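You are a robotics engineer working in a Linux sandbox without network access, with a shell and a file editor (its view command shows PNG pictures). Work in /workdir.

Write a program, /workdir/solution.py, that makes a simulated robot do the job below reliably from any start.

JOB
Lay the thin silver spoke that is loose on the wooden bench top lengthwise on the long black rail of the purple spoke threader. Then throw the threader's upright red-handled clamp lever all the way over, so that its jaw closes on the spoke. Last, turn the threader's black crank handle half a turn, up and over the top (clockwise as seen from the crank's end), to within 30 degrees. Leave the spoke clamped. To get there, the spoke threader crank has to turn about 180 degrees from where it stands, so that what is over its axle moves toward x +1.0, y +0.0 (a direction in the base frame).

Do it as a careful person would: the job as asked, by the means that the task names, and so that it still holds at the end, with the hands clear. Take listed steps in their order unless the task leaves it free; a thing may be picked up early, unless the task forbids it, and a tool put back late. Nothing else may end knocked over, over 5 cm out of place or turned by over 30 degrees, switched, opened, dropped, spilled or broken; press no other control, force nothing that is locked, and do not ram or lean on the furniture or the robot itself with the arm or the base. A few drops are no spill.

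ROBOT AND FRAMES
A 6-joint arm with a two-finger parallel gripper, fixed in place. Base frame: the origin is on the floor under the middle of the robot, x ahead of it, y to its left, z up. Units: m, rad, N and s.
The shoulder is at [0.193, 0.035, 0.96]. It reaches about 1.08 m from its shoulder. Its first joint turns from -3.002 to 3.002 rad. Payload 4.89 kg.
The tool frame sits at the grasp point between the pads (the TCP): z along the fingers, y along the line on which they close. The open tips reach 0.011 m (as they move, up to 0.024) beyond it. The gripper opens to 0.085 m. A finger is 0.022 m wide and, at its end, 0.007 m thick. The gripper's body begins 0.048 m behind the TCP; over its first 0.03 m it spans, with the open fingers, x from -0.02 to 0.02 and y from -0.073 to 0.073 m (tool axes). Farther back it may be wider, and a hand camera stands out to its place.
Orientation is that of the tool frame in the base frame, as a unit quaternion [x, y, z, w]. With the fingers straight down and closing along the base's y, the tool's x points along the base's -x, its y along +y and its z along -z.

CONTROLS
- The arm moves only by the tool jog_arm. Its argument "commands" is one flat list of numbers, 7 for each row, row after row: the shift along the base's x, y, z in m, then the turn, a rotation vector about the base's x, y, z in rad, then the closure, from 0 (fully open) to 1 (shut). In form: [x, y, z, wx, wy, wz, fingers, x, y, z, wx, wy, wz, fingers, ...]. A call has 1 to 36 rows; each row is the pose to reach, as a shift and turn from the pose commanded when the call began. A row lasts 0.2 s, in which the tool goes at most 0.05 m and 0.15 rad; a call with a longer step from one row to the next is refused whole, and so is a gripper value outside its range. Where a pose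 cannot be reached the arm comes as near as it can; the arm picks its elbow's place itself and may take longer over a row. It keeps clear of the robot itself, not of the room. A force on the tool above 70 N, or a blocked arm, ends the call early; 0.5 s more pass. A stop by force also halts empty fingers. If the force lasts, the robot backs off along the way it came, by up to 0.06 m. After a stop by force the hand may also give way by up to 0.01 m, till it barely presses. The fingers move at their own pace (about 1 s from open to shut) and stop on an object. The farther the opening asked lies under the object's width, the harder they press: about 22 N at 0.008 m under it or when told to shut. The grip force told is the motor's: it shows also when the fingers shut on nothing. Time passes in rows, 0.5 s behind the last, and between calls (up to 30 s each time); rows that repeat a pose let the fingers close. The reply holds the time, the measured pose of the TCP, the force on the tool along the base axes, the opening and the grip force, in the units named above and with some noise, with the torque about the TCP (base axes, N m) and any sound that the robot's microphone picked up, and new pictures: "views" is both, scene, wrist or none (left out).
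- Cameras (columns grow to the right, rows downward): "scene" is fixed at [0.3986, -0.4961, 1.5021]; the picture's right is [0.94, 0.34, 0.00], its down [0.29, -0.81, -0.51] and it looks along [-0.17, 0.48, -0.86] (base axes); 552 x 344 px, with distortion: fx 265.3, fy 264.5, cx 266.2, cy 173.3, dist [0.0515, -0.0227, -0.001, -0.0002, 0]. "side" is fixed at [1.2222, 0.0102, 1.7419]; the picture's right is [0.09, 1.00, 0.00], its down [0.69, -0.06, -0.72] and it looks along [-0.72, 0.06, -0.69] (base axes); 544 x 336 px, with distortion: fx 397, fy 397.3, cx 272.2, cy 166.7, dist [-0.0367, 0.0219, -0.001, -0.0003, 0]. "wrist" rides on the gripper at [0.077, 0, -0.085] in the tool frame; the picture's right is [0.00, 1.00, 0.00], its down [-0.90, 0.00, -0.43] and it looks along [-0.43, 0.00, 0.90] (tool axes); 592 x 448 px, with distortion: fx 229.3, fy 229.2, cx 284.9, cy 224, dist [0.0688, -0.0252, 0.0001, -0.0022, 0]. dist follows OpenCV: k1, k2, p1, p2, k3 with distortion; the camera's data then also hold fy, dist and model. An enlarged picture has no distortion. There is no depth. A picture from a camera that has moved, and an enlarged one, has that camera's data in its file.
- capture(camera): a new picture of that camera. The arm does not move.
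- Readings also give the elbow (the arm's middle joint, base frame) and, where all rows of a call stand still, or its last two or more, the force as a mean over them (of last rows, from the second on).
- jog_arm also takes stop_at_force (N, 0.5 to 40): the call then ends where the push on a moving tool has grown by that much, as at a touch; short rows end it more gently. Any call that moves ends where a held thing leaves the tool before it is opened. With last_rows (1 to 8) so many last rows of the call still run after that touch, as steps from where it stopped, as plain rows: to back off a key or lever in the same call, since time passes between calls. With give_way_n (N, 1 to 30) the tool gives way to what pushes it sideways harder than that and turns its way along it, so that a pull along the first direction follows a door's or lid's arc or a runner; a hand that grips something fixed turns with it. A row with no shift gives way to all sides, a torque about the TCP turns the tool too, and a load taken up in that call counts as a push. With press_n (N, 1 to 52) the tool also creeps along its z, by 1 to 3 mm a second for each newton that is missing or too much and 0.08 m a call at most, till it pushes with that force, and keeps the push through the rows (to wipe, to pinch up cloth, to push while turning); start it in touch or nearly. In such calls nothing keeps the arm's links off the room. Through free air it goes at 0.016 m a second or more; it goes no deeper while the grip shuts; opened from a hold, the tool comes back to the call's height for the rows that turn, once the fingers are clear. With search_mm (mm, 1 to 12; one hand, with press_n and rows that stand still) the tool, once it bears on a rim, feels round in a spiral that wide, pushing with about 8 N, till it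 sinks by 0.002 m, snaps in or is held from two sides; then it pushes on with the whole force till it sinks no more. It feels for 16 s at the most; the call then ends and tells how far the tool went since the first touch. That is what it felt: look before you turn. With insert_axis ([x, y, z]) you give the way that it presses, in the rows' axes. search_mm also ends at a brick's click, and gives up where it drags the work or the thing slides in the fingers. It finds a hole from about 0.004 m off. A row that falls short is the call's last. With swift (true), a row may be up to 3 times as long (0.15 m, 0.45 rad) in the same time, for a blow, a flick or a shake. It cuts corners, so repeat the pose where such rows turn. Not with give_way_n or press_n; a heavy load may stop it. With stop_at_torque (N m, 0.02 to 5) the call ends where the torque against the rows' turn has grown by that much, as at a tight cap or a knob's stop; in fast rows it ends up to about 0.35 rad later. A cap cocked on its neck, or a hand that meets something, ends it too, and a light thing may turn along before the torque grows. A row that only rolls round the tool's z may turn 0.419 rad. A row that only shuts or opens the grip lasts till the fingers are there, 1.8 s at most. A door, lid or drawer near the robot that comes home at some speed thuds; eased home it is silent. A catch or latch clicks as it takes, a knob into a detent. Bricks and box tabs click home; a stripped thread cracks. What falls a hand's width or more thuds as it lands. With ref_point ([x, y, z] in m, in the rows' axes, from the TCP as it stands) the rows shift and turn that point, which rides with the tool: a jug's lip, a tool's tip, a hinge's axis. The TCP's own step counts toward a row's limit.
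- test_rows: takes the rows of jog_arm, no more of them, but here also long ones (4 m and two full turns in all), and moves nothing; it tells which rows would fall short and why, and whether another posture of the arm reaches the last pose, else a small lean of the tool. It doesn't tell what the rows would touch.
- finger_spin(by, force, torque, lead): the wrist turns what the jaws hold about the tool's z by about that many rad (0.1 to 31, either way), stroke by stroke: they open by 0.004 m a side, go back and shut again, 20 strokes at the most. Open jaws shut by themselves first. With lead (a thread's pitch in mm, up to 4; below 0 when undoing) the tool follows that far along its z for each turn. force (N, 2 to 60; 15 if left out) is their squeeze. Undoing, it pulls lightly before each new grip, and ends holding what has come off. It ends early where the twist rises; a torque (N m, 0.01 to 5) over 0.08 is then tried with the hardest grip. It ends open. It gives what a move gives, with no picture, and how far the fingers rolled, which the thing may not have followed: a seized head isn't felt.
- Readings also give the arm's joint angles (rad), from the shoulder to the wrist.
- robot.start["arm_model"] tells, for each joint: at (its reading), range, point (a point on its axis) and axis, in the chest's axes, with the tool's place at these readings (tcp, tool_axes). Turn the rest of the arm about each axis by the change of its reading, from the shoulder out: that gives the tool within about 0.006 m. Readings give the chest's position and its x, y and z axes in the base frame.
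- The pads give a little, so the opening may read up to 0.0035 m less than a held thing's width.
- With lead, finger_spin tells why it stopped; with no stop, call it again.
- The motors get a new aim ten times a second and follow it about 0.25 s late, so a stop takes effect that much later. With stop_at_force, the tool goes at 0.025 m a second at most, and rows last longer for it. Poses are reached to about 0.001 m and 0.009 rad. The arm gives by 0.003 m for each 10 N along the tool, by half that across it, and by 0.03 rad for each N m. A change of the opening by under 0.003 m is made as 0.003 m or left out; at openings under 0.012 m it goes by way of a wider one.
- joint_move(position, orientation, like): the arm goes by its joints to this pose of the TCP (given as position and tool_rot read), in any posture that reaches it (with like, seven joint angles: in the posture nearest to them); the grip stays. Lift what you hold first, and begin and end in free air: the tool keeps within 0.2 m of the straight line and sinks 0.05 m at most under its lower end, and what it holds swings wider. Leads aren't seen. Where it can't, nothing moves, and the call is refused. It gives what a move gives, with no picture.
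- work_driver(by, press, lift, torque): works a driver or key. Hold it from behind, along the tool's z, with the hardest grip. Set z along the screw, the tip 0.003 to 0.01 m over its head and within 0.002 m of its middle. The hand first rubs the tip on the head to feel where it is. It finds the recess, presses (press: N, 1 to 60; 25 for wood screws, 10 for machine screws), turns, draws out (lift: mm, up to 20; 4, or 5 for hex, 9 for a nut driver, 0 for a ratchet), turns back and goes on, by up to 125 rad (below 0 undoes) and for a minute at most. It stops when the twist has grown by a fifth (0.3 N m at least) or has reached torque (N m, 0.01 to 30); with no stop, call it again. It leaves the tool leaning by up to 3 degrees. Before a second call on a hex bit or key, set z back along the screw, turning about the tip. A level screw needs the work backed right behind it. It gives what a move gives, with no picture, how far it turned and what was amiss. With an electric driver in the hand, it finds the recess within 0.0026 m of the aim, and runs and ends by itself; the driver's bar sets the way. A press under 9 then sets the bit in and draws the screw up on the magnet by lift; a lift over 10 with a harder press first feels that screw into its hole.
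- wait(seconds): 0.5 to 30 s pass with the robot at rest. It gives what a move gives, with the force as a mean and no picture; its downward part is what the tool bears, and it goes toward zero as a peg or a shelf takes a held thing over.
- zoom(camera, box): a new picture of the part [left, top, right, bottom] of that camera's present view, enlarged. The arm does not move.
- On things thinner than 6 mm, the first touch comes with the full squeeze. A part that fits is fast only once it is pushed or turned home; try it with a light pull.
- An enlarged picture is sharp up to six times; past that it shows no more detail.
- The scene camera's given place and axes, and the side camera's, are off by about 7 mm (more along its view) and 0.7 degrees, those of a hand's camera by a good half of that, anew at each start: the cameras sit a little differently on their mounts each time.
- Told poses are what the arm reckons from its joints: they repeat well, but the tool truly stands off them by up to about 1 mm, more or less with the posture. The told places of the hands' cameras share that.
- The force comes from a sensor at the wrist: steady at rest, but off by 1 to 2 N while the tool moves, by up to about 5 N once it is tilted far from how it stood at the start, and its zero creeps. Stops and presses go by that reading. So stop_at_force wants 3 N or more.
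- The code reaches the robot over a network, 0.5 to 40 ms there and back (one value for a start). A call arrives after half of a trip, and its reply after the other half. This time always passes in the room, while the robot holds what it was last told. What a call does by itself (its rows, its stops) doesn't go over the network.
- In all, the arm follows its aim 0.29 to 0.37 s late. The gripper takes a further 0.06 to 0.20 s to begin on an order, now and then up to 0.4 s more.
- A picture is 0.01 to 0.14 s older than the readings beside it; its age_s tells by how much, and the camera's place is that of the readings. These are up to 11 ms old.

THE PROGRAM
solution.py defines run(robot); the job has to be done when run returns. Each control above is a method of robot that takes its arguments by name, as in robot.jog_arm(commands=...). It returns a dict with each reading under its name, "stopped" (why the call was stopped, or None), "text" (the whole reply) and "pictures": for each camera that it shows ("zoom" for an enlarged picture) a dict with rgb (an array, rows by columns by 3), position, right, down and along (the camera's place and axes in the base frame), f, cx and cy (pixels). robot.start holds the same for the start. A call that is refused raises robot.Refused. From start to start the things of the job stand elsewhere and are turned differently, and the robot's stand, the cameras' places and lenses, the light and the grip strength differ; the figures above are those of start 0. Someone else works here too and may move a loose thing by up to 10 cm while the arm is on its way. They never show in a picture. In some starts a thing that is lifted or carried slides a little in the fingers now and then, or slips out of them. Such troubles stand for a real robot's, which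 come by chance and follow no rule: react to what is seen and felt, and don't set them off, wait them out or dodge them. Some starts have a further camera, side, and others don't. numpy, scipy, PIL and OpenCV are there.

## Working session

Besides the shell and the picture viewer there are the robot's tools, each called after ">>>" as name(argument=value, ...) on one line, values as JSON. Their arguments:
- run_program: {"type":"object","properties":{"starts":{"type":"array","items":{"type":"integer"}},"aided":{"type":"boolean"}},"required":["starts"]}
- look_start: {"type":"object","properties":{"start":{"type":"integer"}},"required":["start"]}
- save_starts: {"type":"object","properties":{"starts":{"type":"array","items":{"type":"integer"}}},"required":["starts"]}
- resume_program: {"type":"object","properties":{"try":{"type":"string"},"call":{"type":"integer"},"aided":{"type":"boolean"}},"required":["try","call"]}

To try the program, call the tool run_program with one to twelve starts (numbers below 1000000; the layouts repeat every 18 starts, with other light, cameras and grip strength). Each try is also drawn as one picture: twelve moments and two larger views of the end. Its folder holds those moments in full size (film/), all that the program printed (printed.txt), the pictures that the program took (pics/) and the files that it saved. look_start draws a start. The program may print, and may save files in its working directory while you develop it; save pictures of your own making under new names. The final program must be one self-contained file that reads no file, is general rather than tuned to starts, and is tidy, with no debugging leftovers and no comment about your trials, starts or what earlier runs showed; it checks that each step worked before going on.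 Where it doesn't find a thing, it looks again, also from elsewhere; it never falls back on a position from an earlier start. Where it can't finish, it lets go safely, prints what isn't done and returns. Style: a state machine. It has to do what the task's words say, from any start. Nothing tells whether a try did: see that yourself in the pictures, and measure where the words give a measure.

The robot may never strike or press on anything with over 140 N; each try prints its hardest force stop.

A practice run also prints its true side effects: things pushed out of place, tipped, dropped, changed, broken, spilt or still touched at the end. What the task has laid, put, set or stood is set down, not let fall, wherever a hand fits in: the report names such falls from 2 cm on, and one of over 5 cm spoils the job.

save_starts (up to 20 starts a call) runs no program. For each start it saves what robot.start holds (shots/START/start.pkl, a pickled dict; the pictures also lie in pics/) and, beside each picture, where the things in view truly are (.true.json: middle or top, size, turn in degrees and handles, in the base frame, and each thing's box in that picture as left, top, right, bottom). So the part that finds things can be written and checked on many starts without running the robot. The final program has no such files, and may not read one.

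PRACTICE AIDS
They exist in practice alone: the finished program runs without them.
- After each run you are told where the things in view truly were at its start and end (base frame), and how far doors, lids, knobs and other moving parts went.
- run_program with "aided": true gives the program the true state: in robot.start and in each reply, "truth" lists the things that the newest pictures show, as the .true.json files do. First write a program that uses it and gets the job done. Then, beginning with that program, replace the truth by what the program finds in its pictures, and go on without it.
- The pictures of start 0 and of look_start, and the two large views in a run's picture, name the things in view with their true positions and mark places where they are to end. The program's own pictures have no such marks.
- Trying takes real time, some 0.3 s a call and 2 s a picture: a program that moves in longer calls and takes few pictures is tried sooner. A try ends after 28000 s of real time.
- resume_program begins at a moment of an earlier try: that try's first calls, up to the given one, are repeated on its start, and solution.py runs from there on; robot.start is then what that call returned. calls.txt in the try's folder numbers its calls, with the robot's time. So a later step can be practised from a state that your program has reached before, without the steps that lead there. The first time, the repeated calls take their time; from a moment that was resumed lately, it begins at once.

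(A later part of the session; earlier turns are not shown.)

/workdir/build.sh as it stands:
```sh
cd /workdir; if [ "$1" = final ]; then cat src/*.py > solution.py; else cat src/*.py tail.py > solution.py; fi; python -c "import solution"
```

View /workdir/v/a.png

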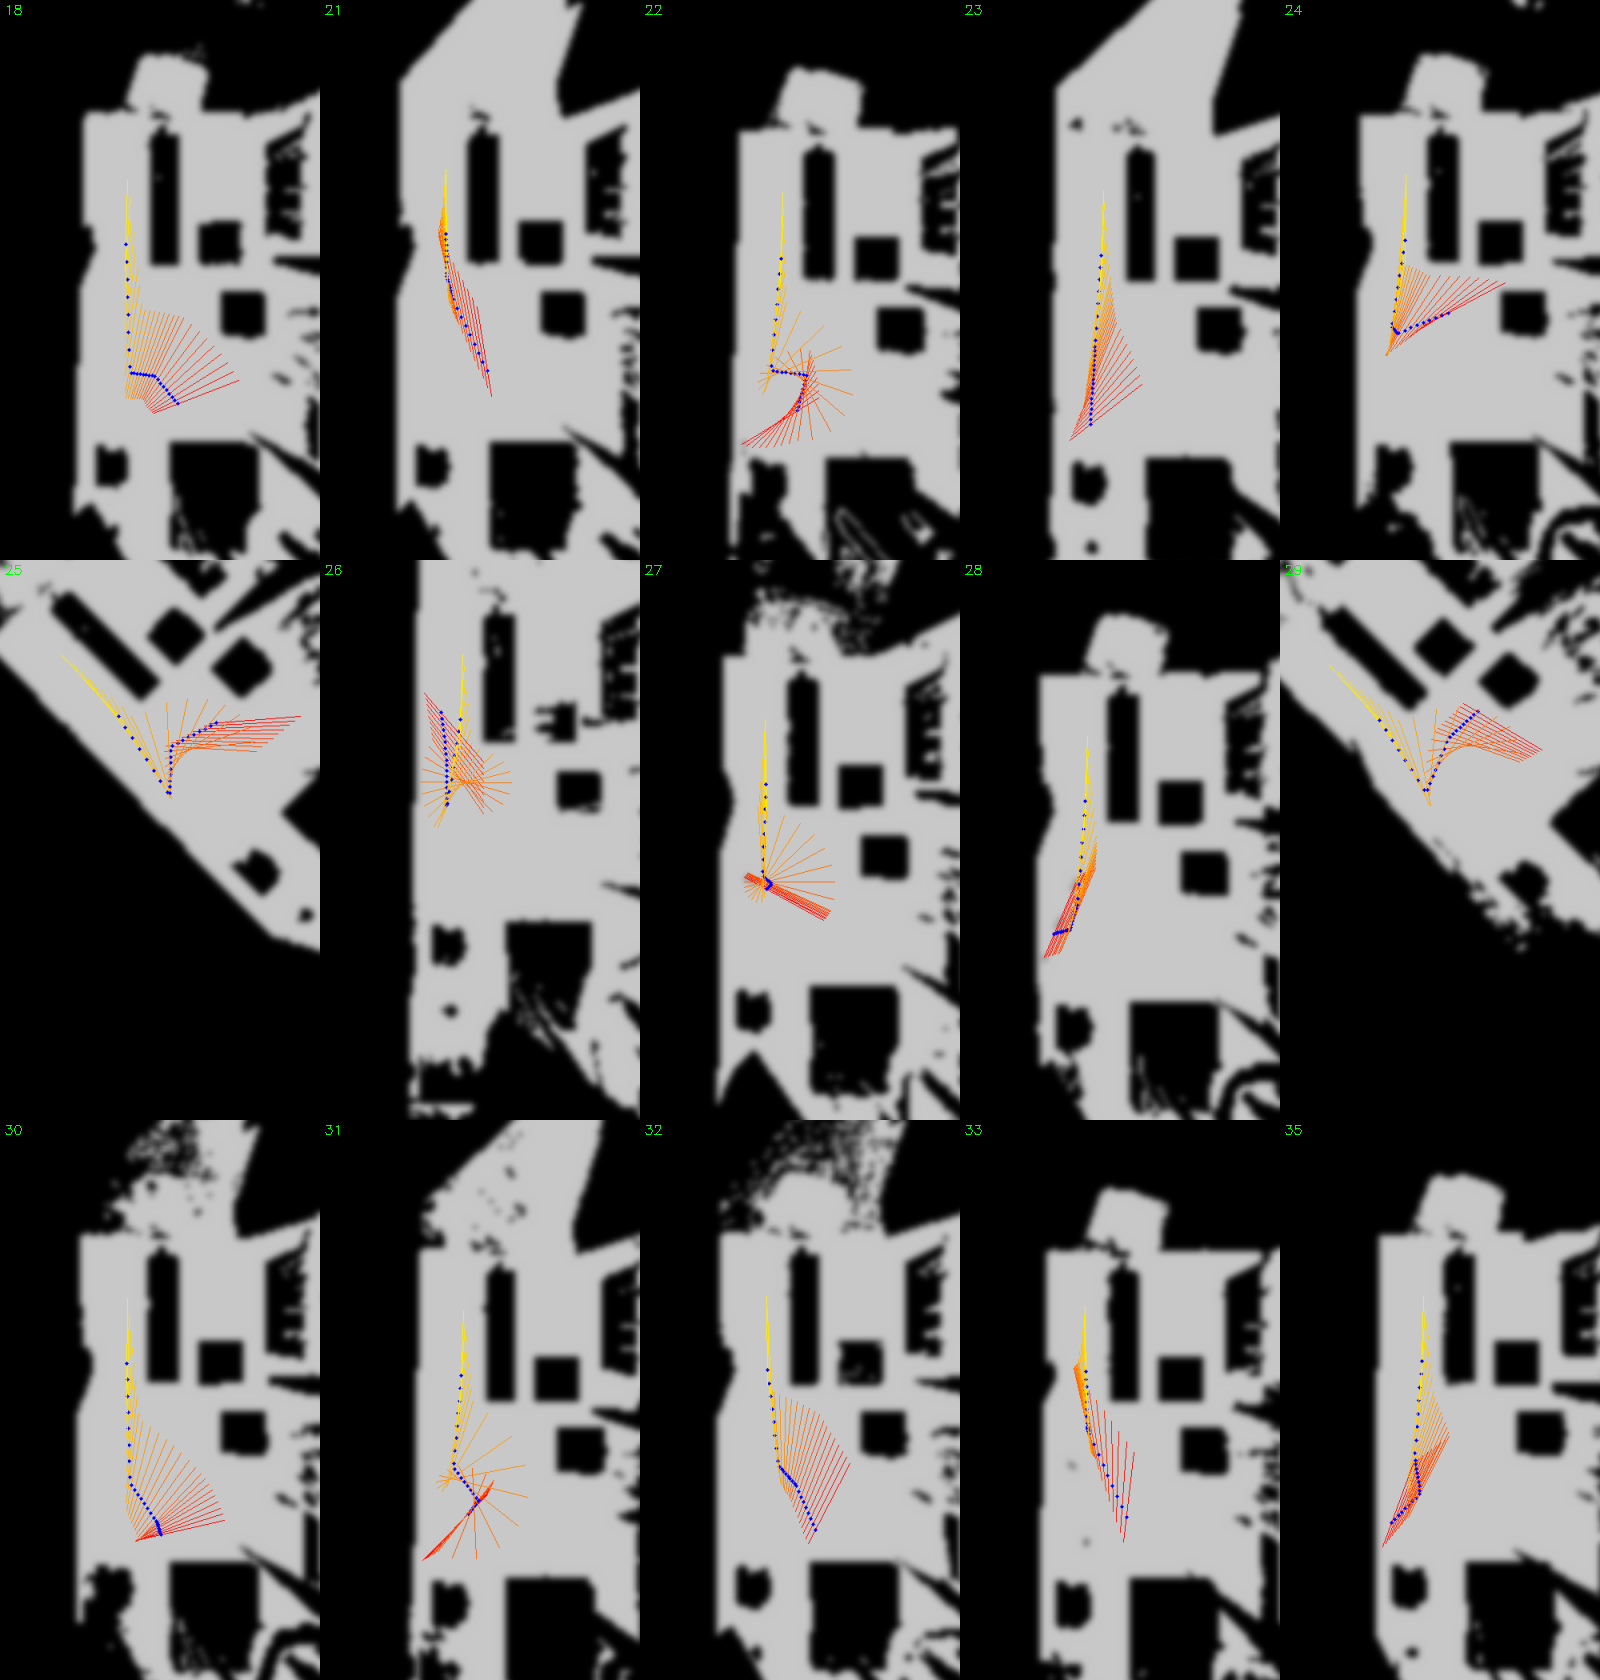

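```bash
cd /workdir && sh build.sh
```

```text
(no output)
```

>>> run_program(starts=[8,7,11,4,5,12], aided=true)

```text
start 8: the program ran to its end; ended at 201 s after 138 calls; force stops 0; side effects: none; picture: runs/010_start8/film.png
truly, at the start (base frame, m): blank spoke middle [0.467, -0.233, 0.902], turned 49.0 degrees; spoke threader rail top [0.6, -0.35, 0.96], turned -90.0 degrees; spoke clamp lever middle [0.64, -0.43, 1.002], turned to 0.0 degrees (shut 0.0, open 60.0); spoke threader crank middle [0.559, -0.603, 0.985], turned to 90.0 degrees (shut 0.0, open 360.0)
truly, at the end (base frame, m): blank spoke middle [0.615, -0.345, 0.962], turned -90.0 degrees; spoke threader rail top [0.6, -0.35, 0.96], turned -90.0 degrees; spoke clamp lever middle [0.676, -0.43, 0.982], turned to 58.3 degrees (shut 0.0, open 60.0); spoke threader crank middle [0.641, -0.603, 0.985], turned to 270.6 degrees (shut 0.0, open 360.0); spoke clamp jaw middle [0.605, -0.43, 0.965], slid to 0.0331 (shut 0.0, open 0.034); gauge needle middle [0.772, 0.045, 1.07], turned to 135.0 degrees (shut 0.0, open 270.0); rotor on the gauge middle [0.847, -0.033, 1.05], turned to 0.0 degrees (shut 0.0, open 360.0); rag middle [0.78, -0.247, 0.903], its own corners [[0.849, -0.317, 0.906], [0.851, -0.179, 0.905], [0.712, -0.176, 0.903], [0.71, -0.315, 0.904]], 100% lying open; rotor feeler middle [0.764, 0.025, 0.995], slid to 0.0 (shut 0.0, open 0.02); thread rolling die middle [0.614, -0.5, 0.962], turned to 270.6 degrees (shut 0.0, open 360.0); spoke carton middle [0.95, -0.3, 1.05], turned -90.0 degrees; spoke carton middle [0.95, -0.375, 1.05], turned -87.0 degrees
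truly, parts that move: spoke clamp lever turns from 0 (shut) to 60 (open) degrees: 0 at the start, 0 to 59.4 on the way, 58.3 at the end; spoke threader crank turns from 0 (shut) to 360 (open) degrees: 90 at the start, 90 to 270.6 on the way, 270.6 at the end; thread rolling die turns from 0 (shut) to 360 (open) degrees: 90 at the start, 90 to 270.6 on the way, 270.6 at the end; spoke clamp jaw slides from 0 (shut) to 34 (open) mm: 0 at the start, 0 to 33.6 on the way, 33.1 at the end; gauge needle turns from 0 (shut) to 270 (open) degrees: 135 at the start, 135 to 135 on the way, 135 at the end; rotor feeler slides from 0 (shut) to 20 (open) mm: 0 at the start, 0 to 0 on the way, 0 at the end; rotor on the gauge turns from 0 (shut) to 360 (open) degrees: 0 at the start, 0 to 0 on the way, 0 at the end; wheel in the truing stand turns from 0 (shut) to 360 (open) degrees: 0 at the start, 0 to 0 on the way, 0 at the end
Done: the spoke is clamped on the rail and the crank has made its half turn.

start 7: the program ran to its end; ended at 77 s after 73 calls; force stops 0; side effects: spoke clamp was not taken as far as it goes; picture: runs/010_start7/film.png
truly, at the start (base frame, m): blank spoke middle [0.837, -0.255, 0.902], turned -4.0 degrees; spoke threader rail top [0.389, -0.46, 0.96], turned -135.0 degrees; spoke clamp lever middle [0.361, -0.544, 1.002], turned to 0.0 degrees (shut 0.0, open 60.0); spoke threader crank middle [0.181, -0.609, 0.985], turned to 90.0 degrees (shut 0.0, open 360.0); spoke clamp jaw middle [0.313, -0.496, 0.965], slid to 0.0 (shut 0.0, open 0.034); thread rolling die middle [0.29, -0.579, 0.962], turned to 90.0 degrees (shut 0.0, open 360.0)
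truly, at the end (base frame, m): blank spoke middle [0.897, -0.302, 0.902], turned -4.0 degrees; spoke threader rail top [0.389, -0.46, 0.96], turned -135.0 degrees; spoke clamp lever middle [0.361, -0.544, 1.002], turned to 0.0 degrees (shut 0.0, open 60.0); spoke threader crank middle [0.181, -0.609, 0.985], turned to 90.0 degrees (shut 0.0, open 360.0); red spoke nipple middle [0.977, -0.083, 1.518], turned to -0.0 degrees (shut 0.0, open -120.0); gauge needle middle [0.79, -0.302, 1.07], turned to 135.0 degrees (shut 0.0, open 270.0)
truly, parts that move: spoke clamp lever turns from 0 (shut) to 60 (open) degrees: 0 at the start, 0 to 0 on the way, 0 at the end; spoke threader crank turns from 0 (shut) to 360 (open) degrees: 90 at the start, 90 to 90 on the way, 90 at the end; spoke clamp jaw slides from 0 (shut) to 34 (open) mm: 0 at the start, 0 to 0 on the way, 0 at the end; thread rolling die turns from 0 (shut) to 360 (open) degrees: 90 at the start, 90 to 90 on the way, 90 at the end; gauge needle turns from 0 (shut) to 270 (open) degrees: 135 at the start, 135 to 135 on the way, 135 at the end; rotor feeler slides from 0 (shut) to 20 (open) mm: 0 at the start, 0 to 0 on the way, 0 at the end; rotor on the gauge turns from 0 (shut) to 360 (open) degrees: 0 at the start, 0 to 0 on the way, 0 at the end; wheel bench upper right drawer slides from 0 (shut) to 380 (open) mm: 0 at the start, 0 to 0 on the way, 0 at the end
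  ! 45 stopped in row 4: the held thing left the tool; the commanded pose is now the measured one [] [0.7152, -0.2444, 0.9596]
The spoke has slipped out of the fingers; looking for it.
The spoke isn't where it was seen; looking again.
Stopped, as there is no room for the fingers at the spoke. Not done: laying the spoke on the rail; closing the clamp on the spoke; turning the crank half a turn.

start 11: the program ran to its end; ended at 259 s after 190 calls; force stops 0; side effects: none; picture: runs/010_start11/film.png
truly, at the start (base frame, m): blank spoke middle [0.742, -0.234, 0.902], turned -149.0 degrees; spoke threader rail top [0.353, -0.424, 0.96], turned -135.0 degrees; spoke clamp lever middle [0.325, -0.509, 1.002], turned to 0.0 degrees (shut 0.0, open 60.0); spoke threader crank middle [0.145, -0.574, 0.985], turned to 90.0 degrees (shut 0.0, open 360.0); spoke clamp jaw middle [0.277, -0.461, 0.965], slid to 0.0 (shut 0.0, open 0.034); thread rolling die middle [0.255, -0.543, 0.962], turned to 90.0 degrees (shut 0.0, open 360.0)
truly, at the end (base frame, m): blank spoke middle [0.367, -0.431, 0.962], turned -135.0 degrees; spoke threader rail top [0.353, -0.424, 0.96], turned -135.0 degrees; spoke clamp lever middle [0.351, -0.535, 0.982], turned to 58.4 degrees (shut 0.0, open 60.0); spoke threader crank middle [0.204, -0.632, 0.985], turned to 270.0 degrees (shut 0.0, open 360.0); gauge needle middle [0.754, -0.267, 1.07], turned to 135.0 degrees (shut 0.0, open 270.0); rotor on the gauge middle [0.752, -0.375, 1.05], turned to 0.0 degrees (shut 0.0, open 360.0); rotor feeler middle [0.734, -0.275, 0.995], slid to 0.0 (shut 0.0, open 0.02); spoke carton middle [0.636, -0.637, 1.05], turned -135.0 degrees; rag middle [0.554, -0.479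, 0.903], its own corners [[0.553, -0.577, 0.906], [0.651, -0.481, 0.905], [0.556, -0.381, 0.903], [0.456, -0.478, 0.904]], 100% lying open; spoke carton middle [0.583, -0.69, 1.05], turned -132.0 degrees; spoke clamp jaw middle [0.3, -0.484, 0.965], slid to 0.0331 (shut 0.0, open 0.034); spoke carton middle [0.53, -0.743, 1.05], turned -129.0 degrees
truly, parts that move: spoke clamp lever turns from 0 (shut) to 60 (open) degrees: 0 at the start, 0 to 59.3 on the way, 58.4 at the end; spoke threader crank turns from 0 (shut) to 360 (open) degrees: 90 at the start, 89.2 to 270 on the way, 270 at the end; spoke clamp jaw slides from 0 (shut) to 34 (open) mm: 0 at the start, 0 to 33.6 on the way, 33.1 at the end; thread rolling die turns from 0 (shut) to 360 (open) degrees: 90 at the start, 89.2 to 269.9 on the way, 269.9 at the end; gauge needle turns from 0 (shut) to 270 (open) degrees: 135 at the start, 135 to 135 on the way, 135 at the end; rotor feeler slides from 0 (shut) to 20 (open) mm: 0 at the start, 0 to 0 on the way, 0 at the end; rotor on the gauge turns from 0 (shut) to 360 (open) degrees: 0 at the start, 0 to 0 on the way, 0 at the end; wheel bench lower right drawer slides from 0 (shut) to 380 (open) mm: 0 at the start, 0 to 0 on the way, 0 at the end
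This hold doesn't suit the rail; laying the spoke down to take it anew.
  ! 75 stopped in row 4: the held thing left the tool; the commanded pose is now the measured one [] [0.3178, -0.3025, 0.9596]
The spoke has slipped out of the fingers; looking for it.
Done: the spoke is clamped on the rail and the crank has made its half turn.

start 4: the program ran to its end; ended at 196 s after 141 calls; force stops 0; side effects: none; picture: runs/010_start4/film.png
truly, at the start (base frame, m): blank spoke middle [0.485, 0.559, 0.902], turned 149.0 degrees; spoke threader rail top [0.6, -0.05, 0.96], turned -90.0 degrees; spoke clamp lever middle [0.64, -0.13, 1.002], turned to 0.0 degrees (shut 0.0, open 60.0); spoke threader crank middle [0.559, -0.303, 0.985], turned to 90.0 degrees (shut 0.0, open 360.0); spoke clamp jaw middle [0.572, -0.13, 0.965], slid to 0.0 (shut 0.0, open 0.034); thread rolling die middle [0.614, -0.204, 0.962], turned to 90.0 degrees (shut 0.0, open 360.0)
truly, at the end (base frame, m): blank spoke middle [0.615, -0.046, 0.962], turned -90.0 degrees; spoke threader rail top [0.6, -0.05, 0.96], turned -90.0 degrees; spoke clamp lever middle [0.676, -0.13, 0.982], turned to 58.4 degrees (shut 0.0, open 60.0); spoke threader crank middle [0.641, -0.303, 0.984], turned to 271.9 degrees (shut 0.0, open 360.0); gauge needle middle [0.772, 0.345, 1.07], turned to 135.0 degrees (shut 0.0, open 270.0); rotor on the gauge middle [0.847, 0.267, 1.05], turned to 0.0 degrees (shut 0.0, open 360.0); rotor feeler middle [0.764, 0.325, 0.995], slid to 0.0 (shut 0.0, open 0.02); rag middle [0.78, 0.053, 0.903], its own corners [[0.849, -0.017, 0.906], [0.851, 0.121, 0.905], [0.712, 0.124, 0.903], [0.71, -0.015, 0.904]], 100% lying open; spoke carton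 middle [0.95, 0.0, 1.05], turned -90.0 degrees; spoke clamp jaw middle [0.605, -0.13, 0.965], slid to 0.0331 (shut 0.0, open 0.034); spoke carton middle [0.95, -0.075, 1.05], turned -87.0 degrees; thread rolling die middle [0.614, -0.2, 0.962], turned to 271.9 degrees (shut 0.0, open 360.0)
truly, parts that move: spoke clamp lever turns from 0 (shut) to 60 (open) degrees: 0 at the start, 0 to 59.3 on the way, 58.4 at the end; spoke threader crank turns from 0 (shut) to 360 (open) degrees: 90 at the start, 90 to 271.9 on the way, 271.9 at the end; spoke clamp jaw slides from 0 (shut) to 34 (open) mm: 0 at the start, 0 to 33.6 on the way, 33.1 at the end; thread rolling die turns from 0 (shut) to 360 (open) degrees: 90 at the start, 90 to 271.9 on the way, 271.9 at the end; gauge needle turns from 0 (shut) to 270 (open) degrees: 135 at the start, 135 to 135 on the way, 135 at the end; rotor feeler slides from 0 (shut) to 20 (open) mm: 0 at the start, 0 to 0 on the way, 0 at the end; wheel in the truing stand turns from 0 (shut) to 360 (open) degrees: 0 at the start, 0 to 0 on the way, 0 at the end; rotor on the gauge turns from 0 (shut) to 360 (open) degrees: 0 at the start, 0 to 0 on the way, 0 at the end
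Done: the spoke is clamped on the rail and the crank has made its half turn.

start 5: the program ran to its end; ended at 190 s after 133 calls; force stops 0; side effects: none; picture: runs/010_start5/film.png
truly, at the start (base frame, m): blank spoke middle [0.5, 0.532, 0.902], turned -38.0 degrees; spoke threader rail top [0.6, -0.05, 0.96], turned -90.0 degrees; spoke clamp lever middle [0.64, -0.13, 1.002], turned to 0.0 degrees (shut 0.0, open 60.0); spoke threader crank middle [0.559, -0.303, 0.985], turned to 90.0 degrees (shut 0.0, open 360.0); spoke clamp jaw middle [0.572, -0.13, 0.965], slid to 0.0 (shut 0.0, open 0.034)
truly, at the end (base frame, m): blank spoke middle [0.615, -0.044, 0.962], turned -90.0 degrees; spoke threader rail top [0.6, -0.05, 0.96], turned -90.0 degrees; spoke clamp lever middle [0.676, -0.13, 0.982], turned to 58.4 degrees (shut 0.0, open 60.0); spoke threader crank middle [0.641, -0.302, 0.984], turned to 270.8 degrees (shut 0.0, open 360.0); gauge needle middle [0.772, 0.345, 1.07], turned to 135.0 degrees (shut 0.0, open 270.0); rotor on the gauge middle [0.847, 0.267, 1.05], turned to 0.0 degrees (shut 0.0, open 360.0)
truly, parts that move: spoke clamp lever turns from 0 (shut) to 60 (open) degrees: 0 at the start, 0 to 59.4 on the way, 58.4 at the end; spoke threader crank turns from 0 (shut) to 360 (open) degrees: 90 at the start, 90 to 270.8 on the way, 270.8 at the end; spoke clamp jaw slides from 0 (shut) to 34 (open) mm: 0 at the start, 0 to 33.7 on the way, 33.1 at the end; thread rolling die turns from 0 (shut) to 360 (open) degrees: 90 at the start, 90 to 270.7 on the way, 270.7 at the end; gauge needle turns from 0 (shut) to 270 (open) degrees: 135 at the start, 135 to 135 on the way, 135 at the end;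 rotor feeler slides from 0 (shut) to 20 (open) mm: 0 at the start, 0 to 0 on the way, 0 at the end; rotor on the gauge turns from 0 (shut) to 360 (open) degrees: 0 at the start, 0 to 0 on the way, 0 at the end; wheel bench upper left drawer slides from 0 (shut) to 380 (open) mm: 0 at the start, 0 to 0 on the way, 0 at the end
Stopped, as the spoke is no longer clamped. Not done: closing the clamp on the spoke; turning the crank half a turn.

start 12: the program ran to its end; ended at 198 s after 149 calls; force stops 0; side effects: none; picture: runs/010_start12/film.png
truly, at the start (base frame, m): blank spoke middle [0.605, 0.528, 0.902], turned -13.0 degrees; spoke threader rail top [0.55, -0.1, 0.96], turned -90.0 degrees; spoke clamp lever middle [0.59, -0.18, 1.002], turned to 0.0 degrees (shut 0.0, open 60.0); spoke threader crank middle [0.509, -0.353, 0.985], turned to 90.0 degrees (shut 0.0, open 360.0); gauge needle middle [0.722, 0.295, 1.07], turned to 135.0 degrees (shut 0.0, open 270.0); rotor feeler middle [0.714, 0.275, 0.995], slid to 0.0 (shut 0.0, open 0.02); rotor on the gauge middle [0.797, 0.217, 1.05], turned to 0.0 degrees (shut 0.0, open 360.0)
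truly, at the end (base frame, m): blank spoke middle [0.565, -0.095, 0.962], turned -90.0 degrees; spoke threader rail top [0.55, -0.1, 0.96], turned -90.0 degrees; spoke clamp lever middle [0.626, -0.18, 0.982], turned to 58.3 degrees (shut 0.0, open 60.0); spoke threader crank middle [0.591, -0.353, 0.984], turned to 270.7 degrees (shut 0.0, open 360.0); gauge needle middle [0.722, 0.295, 1.07], turned to 135.0 degrees (shut 0.0, open 270.0); rotor on the gauge middle [0.797, 0.217, 1.05], turned to 0.0 degrees (shut 0.0, open 360.0); rotor feeler middle [0.714, 0.275, 0.995], slid to 0.0 (shut 0.0, open 0.02); spoke clamp jaw middle [0.555, -0.18, 0.965], slid to 0.0331 (shut 0.0, open 0.034); rag middle [0.73, 0.003, 0.903], its own corners [[0.799, -0.067, 0.906], [0.801, 0.071, 0.905], [0.662, 0.074, 0.903], [0.66, -0.065, 0.904]], 100% lying open; spoke carton middle [0.9, -0.05, 1.05], turned -90.0 degrees; spoke carton middle [0.9, -0.125, 1.05], turned -87.0 degrees; thread rolling die middle [0.564, -0.25, 0.962], turned to 270.7 degrees (shut 0.0, open 360.0)
truly, parts that move: spoke clamp lever turns from 0 (shut) to 60 (open) degrees: 0 at the start, 0 to 59.5 on the way, 58.3 at the end; spoke threader crank turns from 0 (shut) to 360 (open) degrees: 90 at the start, 90 to 270.7 on the way, 270.7 at the end; gauge needle turns from 0 (shut) to 270 (open) degrees: 135 at the start, 135 to 135 on the way, 135 at the end; rotor feeler slides from 0 (shut) to 20 (open) mm: 0 at the start, 0 to 0 on the way, 0 at the end; rotor on the gauge turns from 0 (shut) to 360 (open) degrees: 0 at the start, 0 to 0 on the way, 0 at the end; thread rolling die turns from 0 (shut) to 360 (open) degrees: 90 at the start, 90 to 270.7 on the way, 270.7 at the end; spoke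 clamp jaw slides from 0 (shut) to 34 (open) mm: 0 at the start, 0 to 33.7 on the way, 33.1 at the end; wheel in the truing stand turns from 0 (shut) to 360 (open) degrees: 0 at the start, 0 to 0 on the way, 0 at the end
Done: the spoke is clamped on the rail and the crank has made its half turn.
```

```bash
cd /workdir; cut -c1-130 runs/010_start7/states.txt; tail -5 runs/010_start5/states.txt | cut -c1-130;  cut -c1-130 runs/010_start11/states.txt; for s in 8 4 12; do tail -4 runs/010_start$s/states.txt | cut -c1-130; done
```

```text
find_threader t=0 cpu=0.3 lvl=0.9000 sp=None hold=None L=0.0 C=0.0 ['threader']
measure_threader t=14 cpu=3.1 lvl=0.9010 sp=None hold=None L=-0.2 C=0.8 ['threader']
survey t=28 cpu=3.3 lvl=0.9010 sp=None hold=None L=-0.2 C=0.8 ['threader', 'gauge', 'stand']
find_spoke t=28 cpu=0.1 lvl=0.9010 sp=[[63, 370, 3], [279, 554, 2]] hold=None L=-0.2 C=0.8 ['threader', 'gauge', 'stand']
pick t=44 cpu=0.1 lvl=0.8997 sp=[[63, 370, 4], [279, 554, 3]] hold=0.01715563874388131 L=-0.2 C=0.8 ['threader', 'gauge', 'stand']
carry t=45 cpu=0.0 lvl=0.8997 sp=[[66, 372, 2], [280, 557, 2]] hold=None L=-0.2 C=0.8 ['threader', 'gauge', 'stand']
find_spoke t=55 cpu=1.3 lvl=0.8997 sp=[[64, 371, 2], [278, 555, 2]] hold=None L=-0.2 C=0.8 ['threader', 'gauge', 'stand']
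pick t=62 cpu=0.1 lvl=0.8997 sp=[[64, 371, 2], [278, 555, 2]] hold=None L=-0.2 C=0.8 ['threader', 'gauge', 'stand']
find_spoke t=75 cpu=1.9 lvl=0.8997 sp=[[141, 379, 2], [355, 564, 2]] hold=None L=-0.2 C=0.8 ['threader', 'gauge', 'stand']
carry t=52 cpu=0.9 lvl=0.8998 sp=[[-210, 670, -4], [13, 496, -4]] hold=0.07699931343907492 L=-0.1 C=2.1 ['threader', 'gauge', 'sta
lay t=61 cpu=0.1 lvl=0.8998 sp=[[-1, 143, 64], [0, -140, 64]] hold=None L=-0.1 C=2.1 ['threader', 'gauge', 'stand']
find_spoke t=75 cpu=1.6 lvl=0.8998 sp=[[0, 144, 61], [0, -139, 61]] hold=None L=-0.1 C=2.1 ['threader', 'gauge', 'stand']
throw_lever t=106 cpu=1.5 lvl=0.8998 sp=[[14, 144, 62], [15, -139, 61]] hold=None L=60.3 C=0.8 ['threader', 'gauge', 'stand']
turn_crank t=179 cpu=0.7 lvl=0.8998 sp=[[14, 144, 62], [15, -139, 61]] hold=None L=59.2 C=177.8 ['threader', 'gauge', 'stand']
find_threader t=0 cpu=0.3 lvl=0.9000 sp=None hold=None L=0.0 C=0.0 ['threader']
measure_threader t=14 cpu=3.3 lvl=0.8952 sp=None hold=None L=-0.2 C=1.4 ['threader']
survey t=29 cpu=2.8 lvl=0.8952 sp=None hold=None L=-0.2 C=1.4 ['threader', 'gauge', 'stand']
find_spoke t=29 cpu=0.1 lvl=0.8952 sp=[[175, 549, 2], [107, 274, 2]] hold=None L=-0.2 C=1.4 ['threader', 'gauge', 'stand']
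pick t=45 cpu=0.1 lvl=0.8996 sp=[[175, 549, -2], [107, 274, -2]] hold=0.05158469527374821 L=-0.2 C=1.4 ['threader', 'gauge', 'stan
carry t=60 cpu=1.3 lvl=0.8996 sp=[[-110, -139, 4], [-110, 144, 4]] hold=None L=-0.2 C=1.4 ['threader', 'gauge', 'stand']
find_spoke t=71 cpu=0.8 lvl=0.8996 sp=[[-111, 142, 2], [-111, -141, 2]] hold=None L=-0.2 C=1.4 ['threader', 'gauge', 'stand']
pick t=87 cpu=0.2 lvl=0.8997 sp=[[-111, 142, 2], [-111, -141, 2]] hold=0.07981410893164974 L=-0.2 C=1.4 ['threader', 'gauge', 'sta
carry t=88 cpu=0.0 lvl=0.8997 sp=[[-110, 142, 2], [-112, -141, 2]] hold=None L=-0.2 C=1.4 ['threader', 'gauge', 'stand']
find_spoke t=100 cpu=0.9 lvl=0.8997 sp=[[-111, 142, 2], [-112, -141, 2]] hold=None L=-0.2 C=1.4 ['threader', 'gauge', 'stand']
pick t=116 cpu=0.2 lvl=0.8997 sp=[[-111, 142, 2], [-112, -141, 2]] hold=0.07938733618601193 L=-0.2 C=1.4 ['threader', 'gauge', 'st
carry t=121 cpu=2.0 lvl=0.8997 sp=[[-111, 142, 2], [-112, -141, 2]] hold=0.07999323917795015 L=-0.2 C=1.4 ['threader', 'gauge', 's
lay t=130 cpu=0.1 lvl=0.8997 sp=[[0, 143, 64], [1, -140, 64]] hold=None L=-0.2 C=1.4 ['threader', 'gauge', 'stand']
find_spoke t=144 cpu=1.6 lvl=0.8997 sp=[[-2, 143, 60], [-1, -140, 61]] hold=None L=-0.2 C=1.4 ['threader', 'gauge', 'stand']
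throw_lever t=178 cpu=2.0 lvl=0.8997 sp=[[14, -139, 62], [15, 144, 58]] hold=None L=59.9 C=0.8 ['threader', 'gauge', 'stand']
turn_crank t=249 cpu=0.7 lvl=0.8997 sp=[[14, -139, 62], [15, 144, 58]] hold=None L=58.4 C=177.8 ['threader', 'gauge', 'stand']
final_check t=259 cpu=1.5 lvl=0.8997 sp=[[14, -140, 62], [15, 143, 60]] hold=None L=58.4 C=177.8 ['threader', 'gauge', 'stand']
find_spoke t=73 cpu=1.1 lvl=0.9000 sp=[[0, 143, 62], [1, -140, 60]] hold=None L=-0.3 C=2.4 ['threader', 'gauge', 'stand']
throw_lever t=103 cpu=1.4 lvl=0.9000 sp=[[15, -139, 61], [15, 144, 57]] hold=None L=61.7 C=2.0 ['threader', 'gauge', 'stand']
turn_crank t=196 cpu=0.9 lvl=0.9000 sp=[[15, -139, 61], [15, 144, 57]] hold=None L=58.7 C=177.7 ['threader', 'gauge', 'stand']
final_check t=201 cpu=1.1 lvl=0.9000 sp=[[15, 144, 58], [15, -139, 60]] hold=None L=58.7 C=177.7 ['threader', 'gauge', 'stand']
find_spoke t=86 cpu=1.8 lvl=0.9002 sp=[[0, 144, 62], [-2, -139, 61]] hold=None L=-0.1 C=2.2 ['threader', 'gauge', 'stand']
throw_lever t=116 cpu=1.7 lvl=0.9002 sp=[[14, 144, 60], [14, -139, 61]] hold=None L=63.3 C=2.2 ['threader', 'gauge', 'stand']
turn_crank t=188 cpu=0.7 lvl=0.9002 sp=[[14, 144, 60], [14, -139, 61]] hold=None L=58.6 C=180.1 ['threader', 'gauge', 'stand']
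final_check t=196 cpu=1.6 lvl=0.9002 sp=[[14, 144, 64], [14, -139, 62]] hold=None L=58.6 C=180.1 ['threader', 'gauge', 'stand']
find_spoke t=83 cpu=1.7 lvl=0.8999 sp=[[1, 142, 59], [1, -141, 58]] hold=None L=-0.2 C=0.9 ['threader', 'gauge', 'stand']
throw_lever t=118 cpu=2.1 lvl=0.8999 sp=[[14, 144, 60], [14, -139, 59]] hold=None L=61.2 C=1.2 ['threader', 'gauge', 'stand']
turn_crank t=189 cpu=0.8 lvl=0.8999 sp=[[14, 144, 60], [14, -139, 59]] hold=None L=59.0 C=178.6 ['threader', 'gauge', 'stand']
final_check t=198 cpu=1.7 lvl=0.8999 sp=[[15, -139, 60], [15, 144, 57]] hold=None L=59.0 C=178.6 ['threader', 'gauge', 'stand']
```

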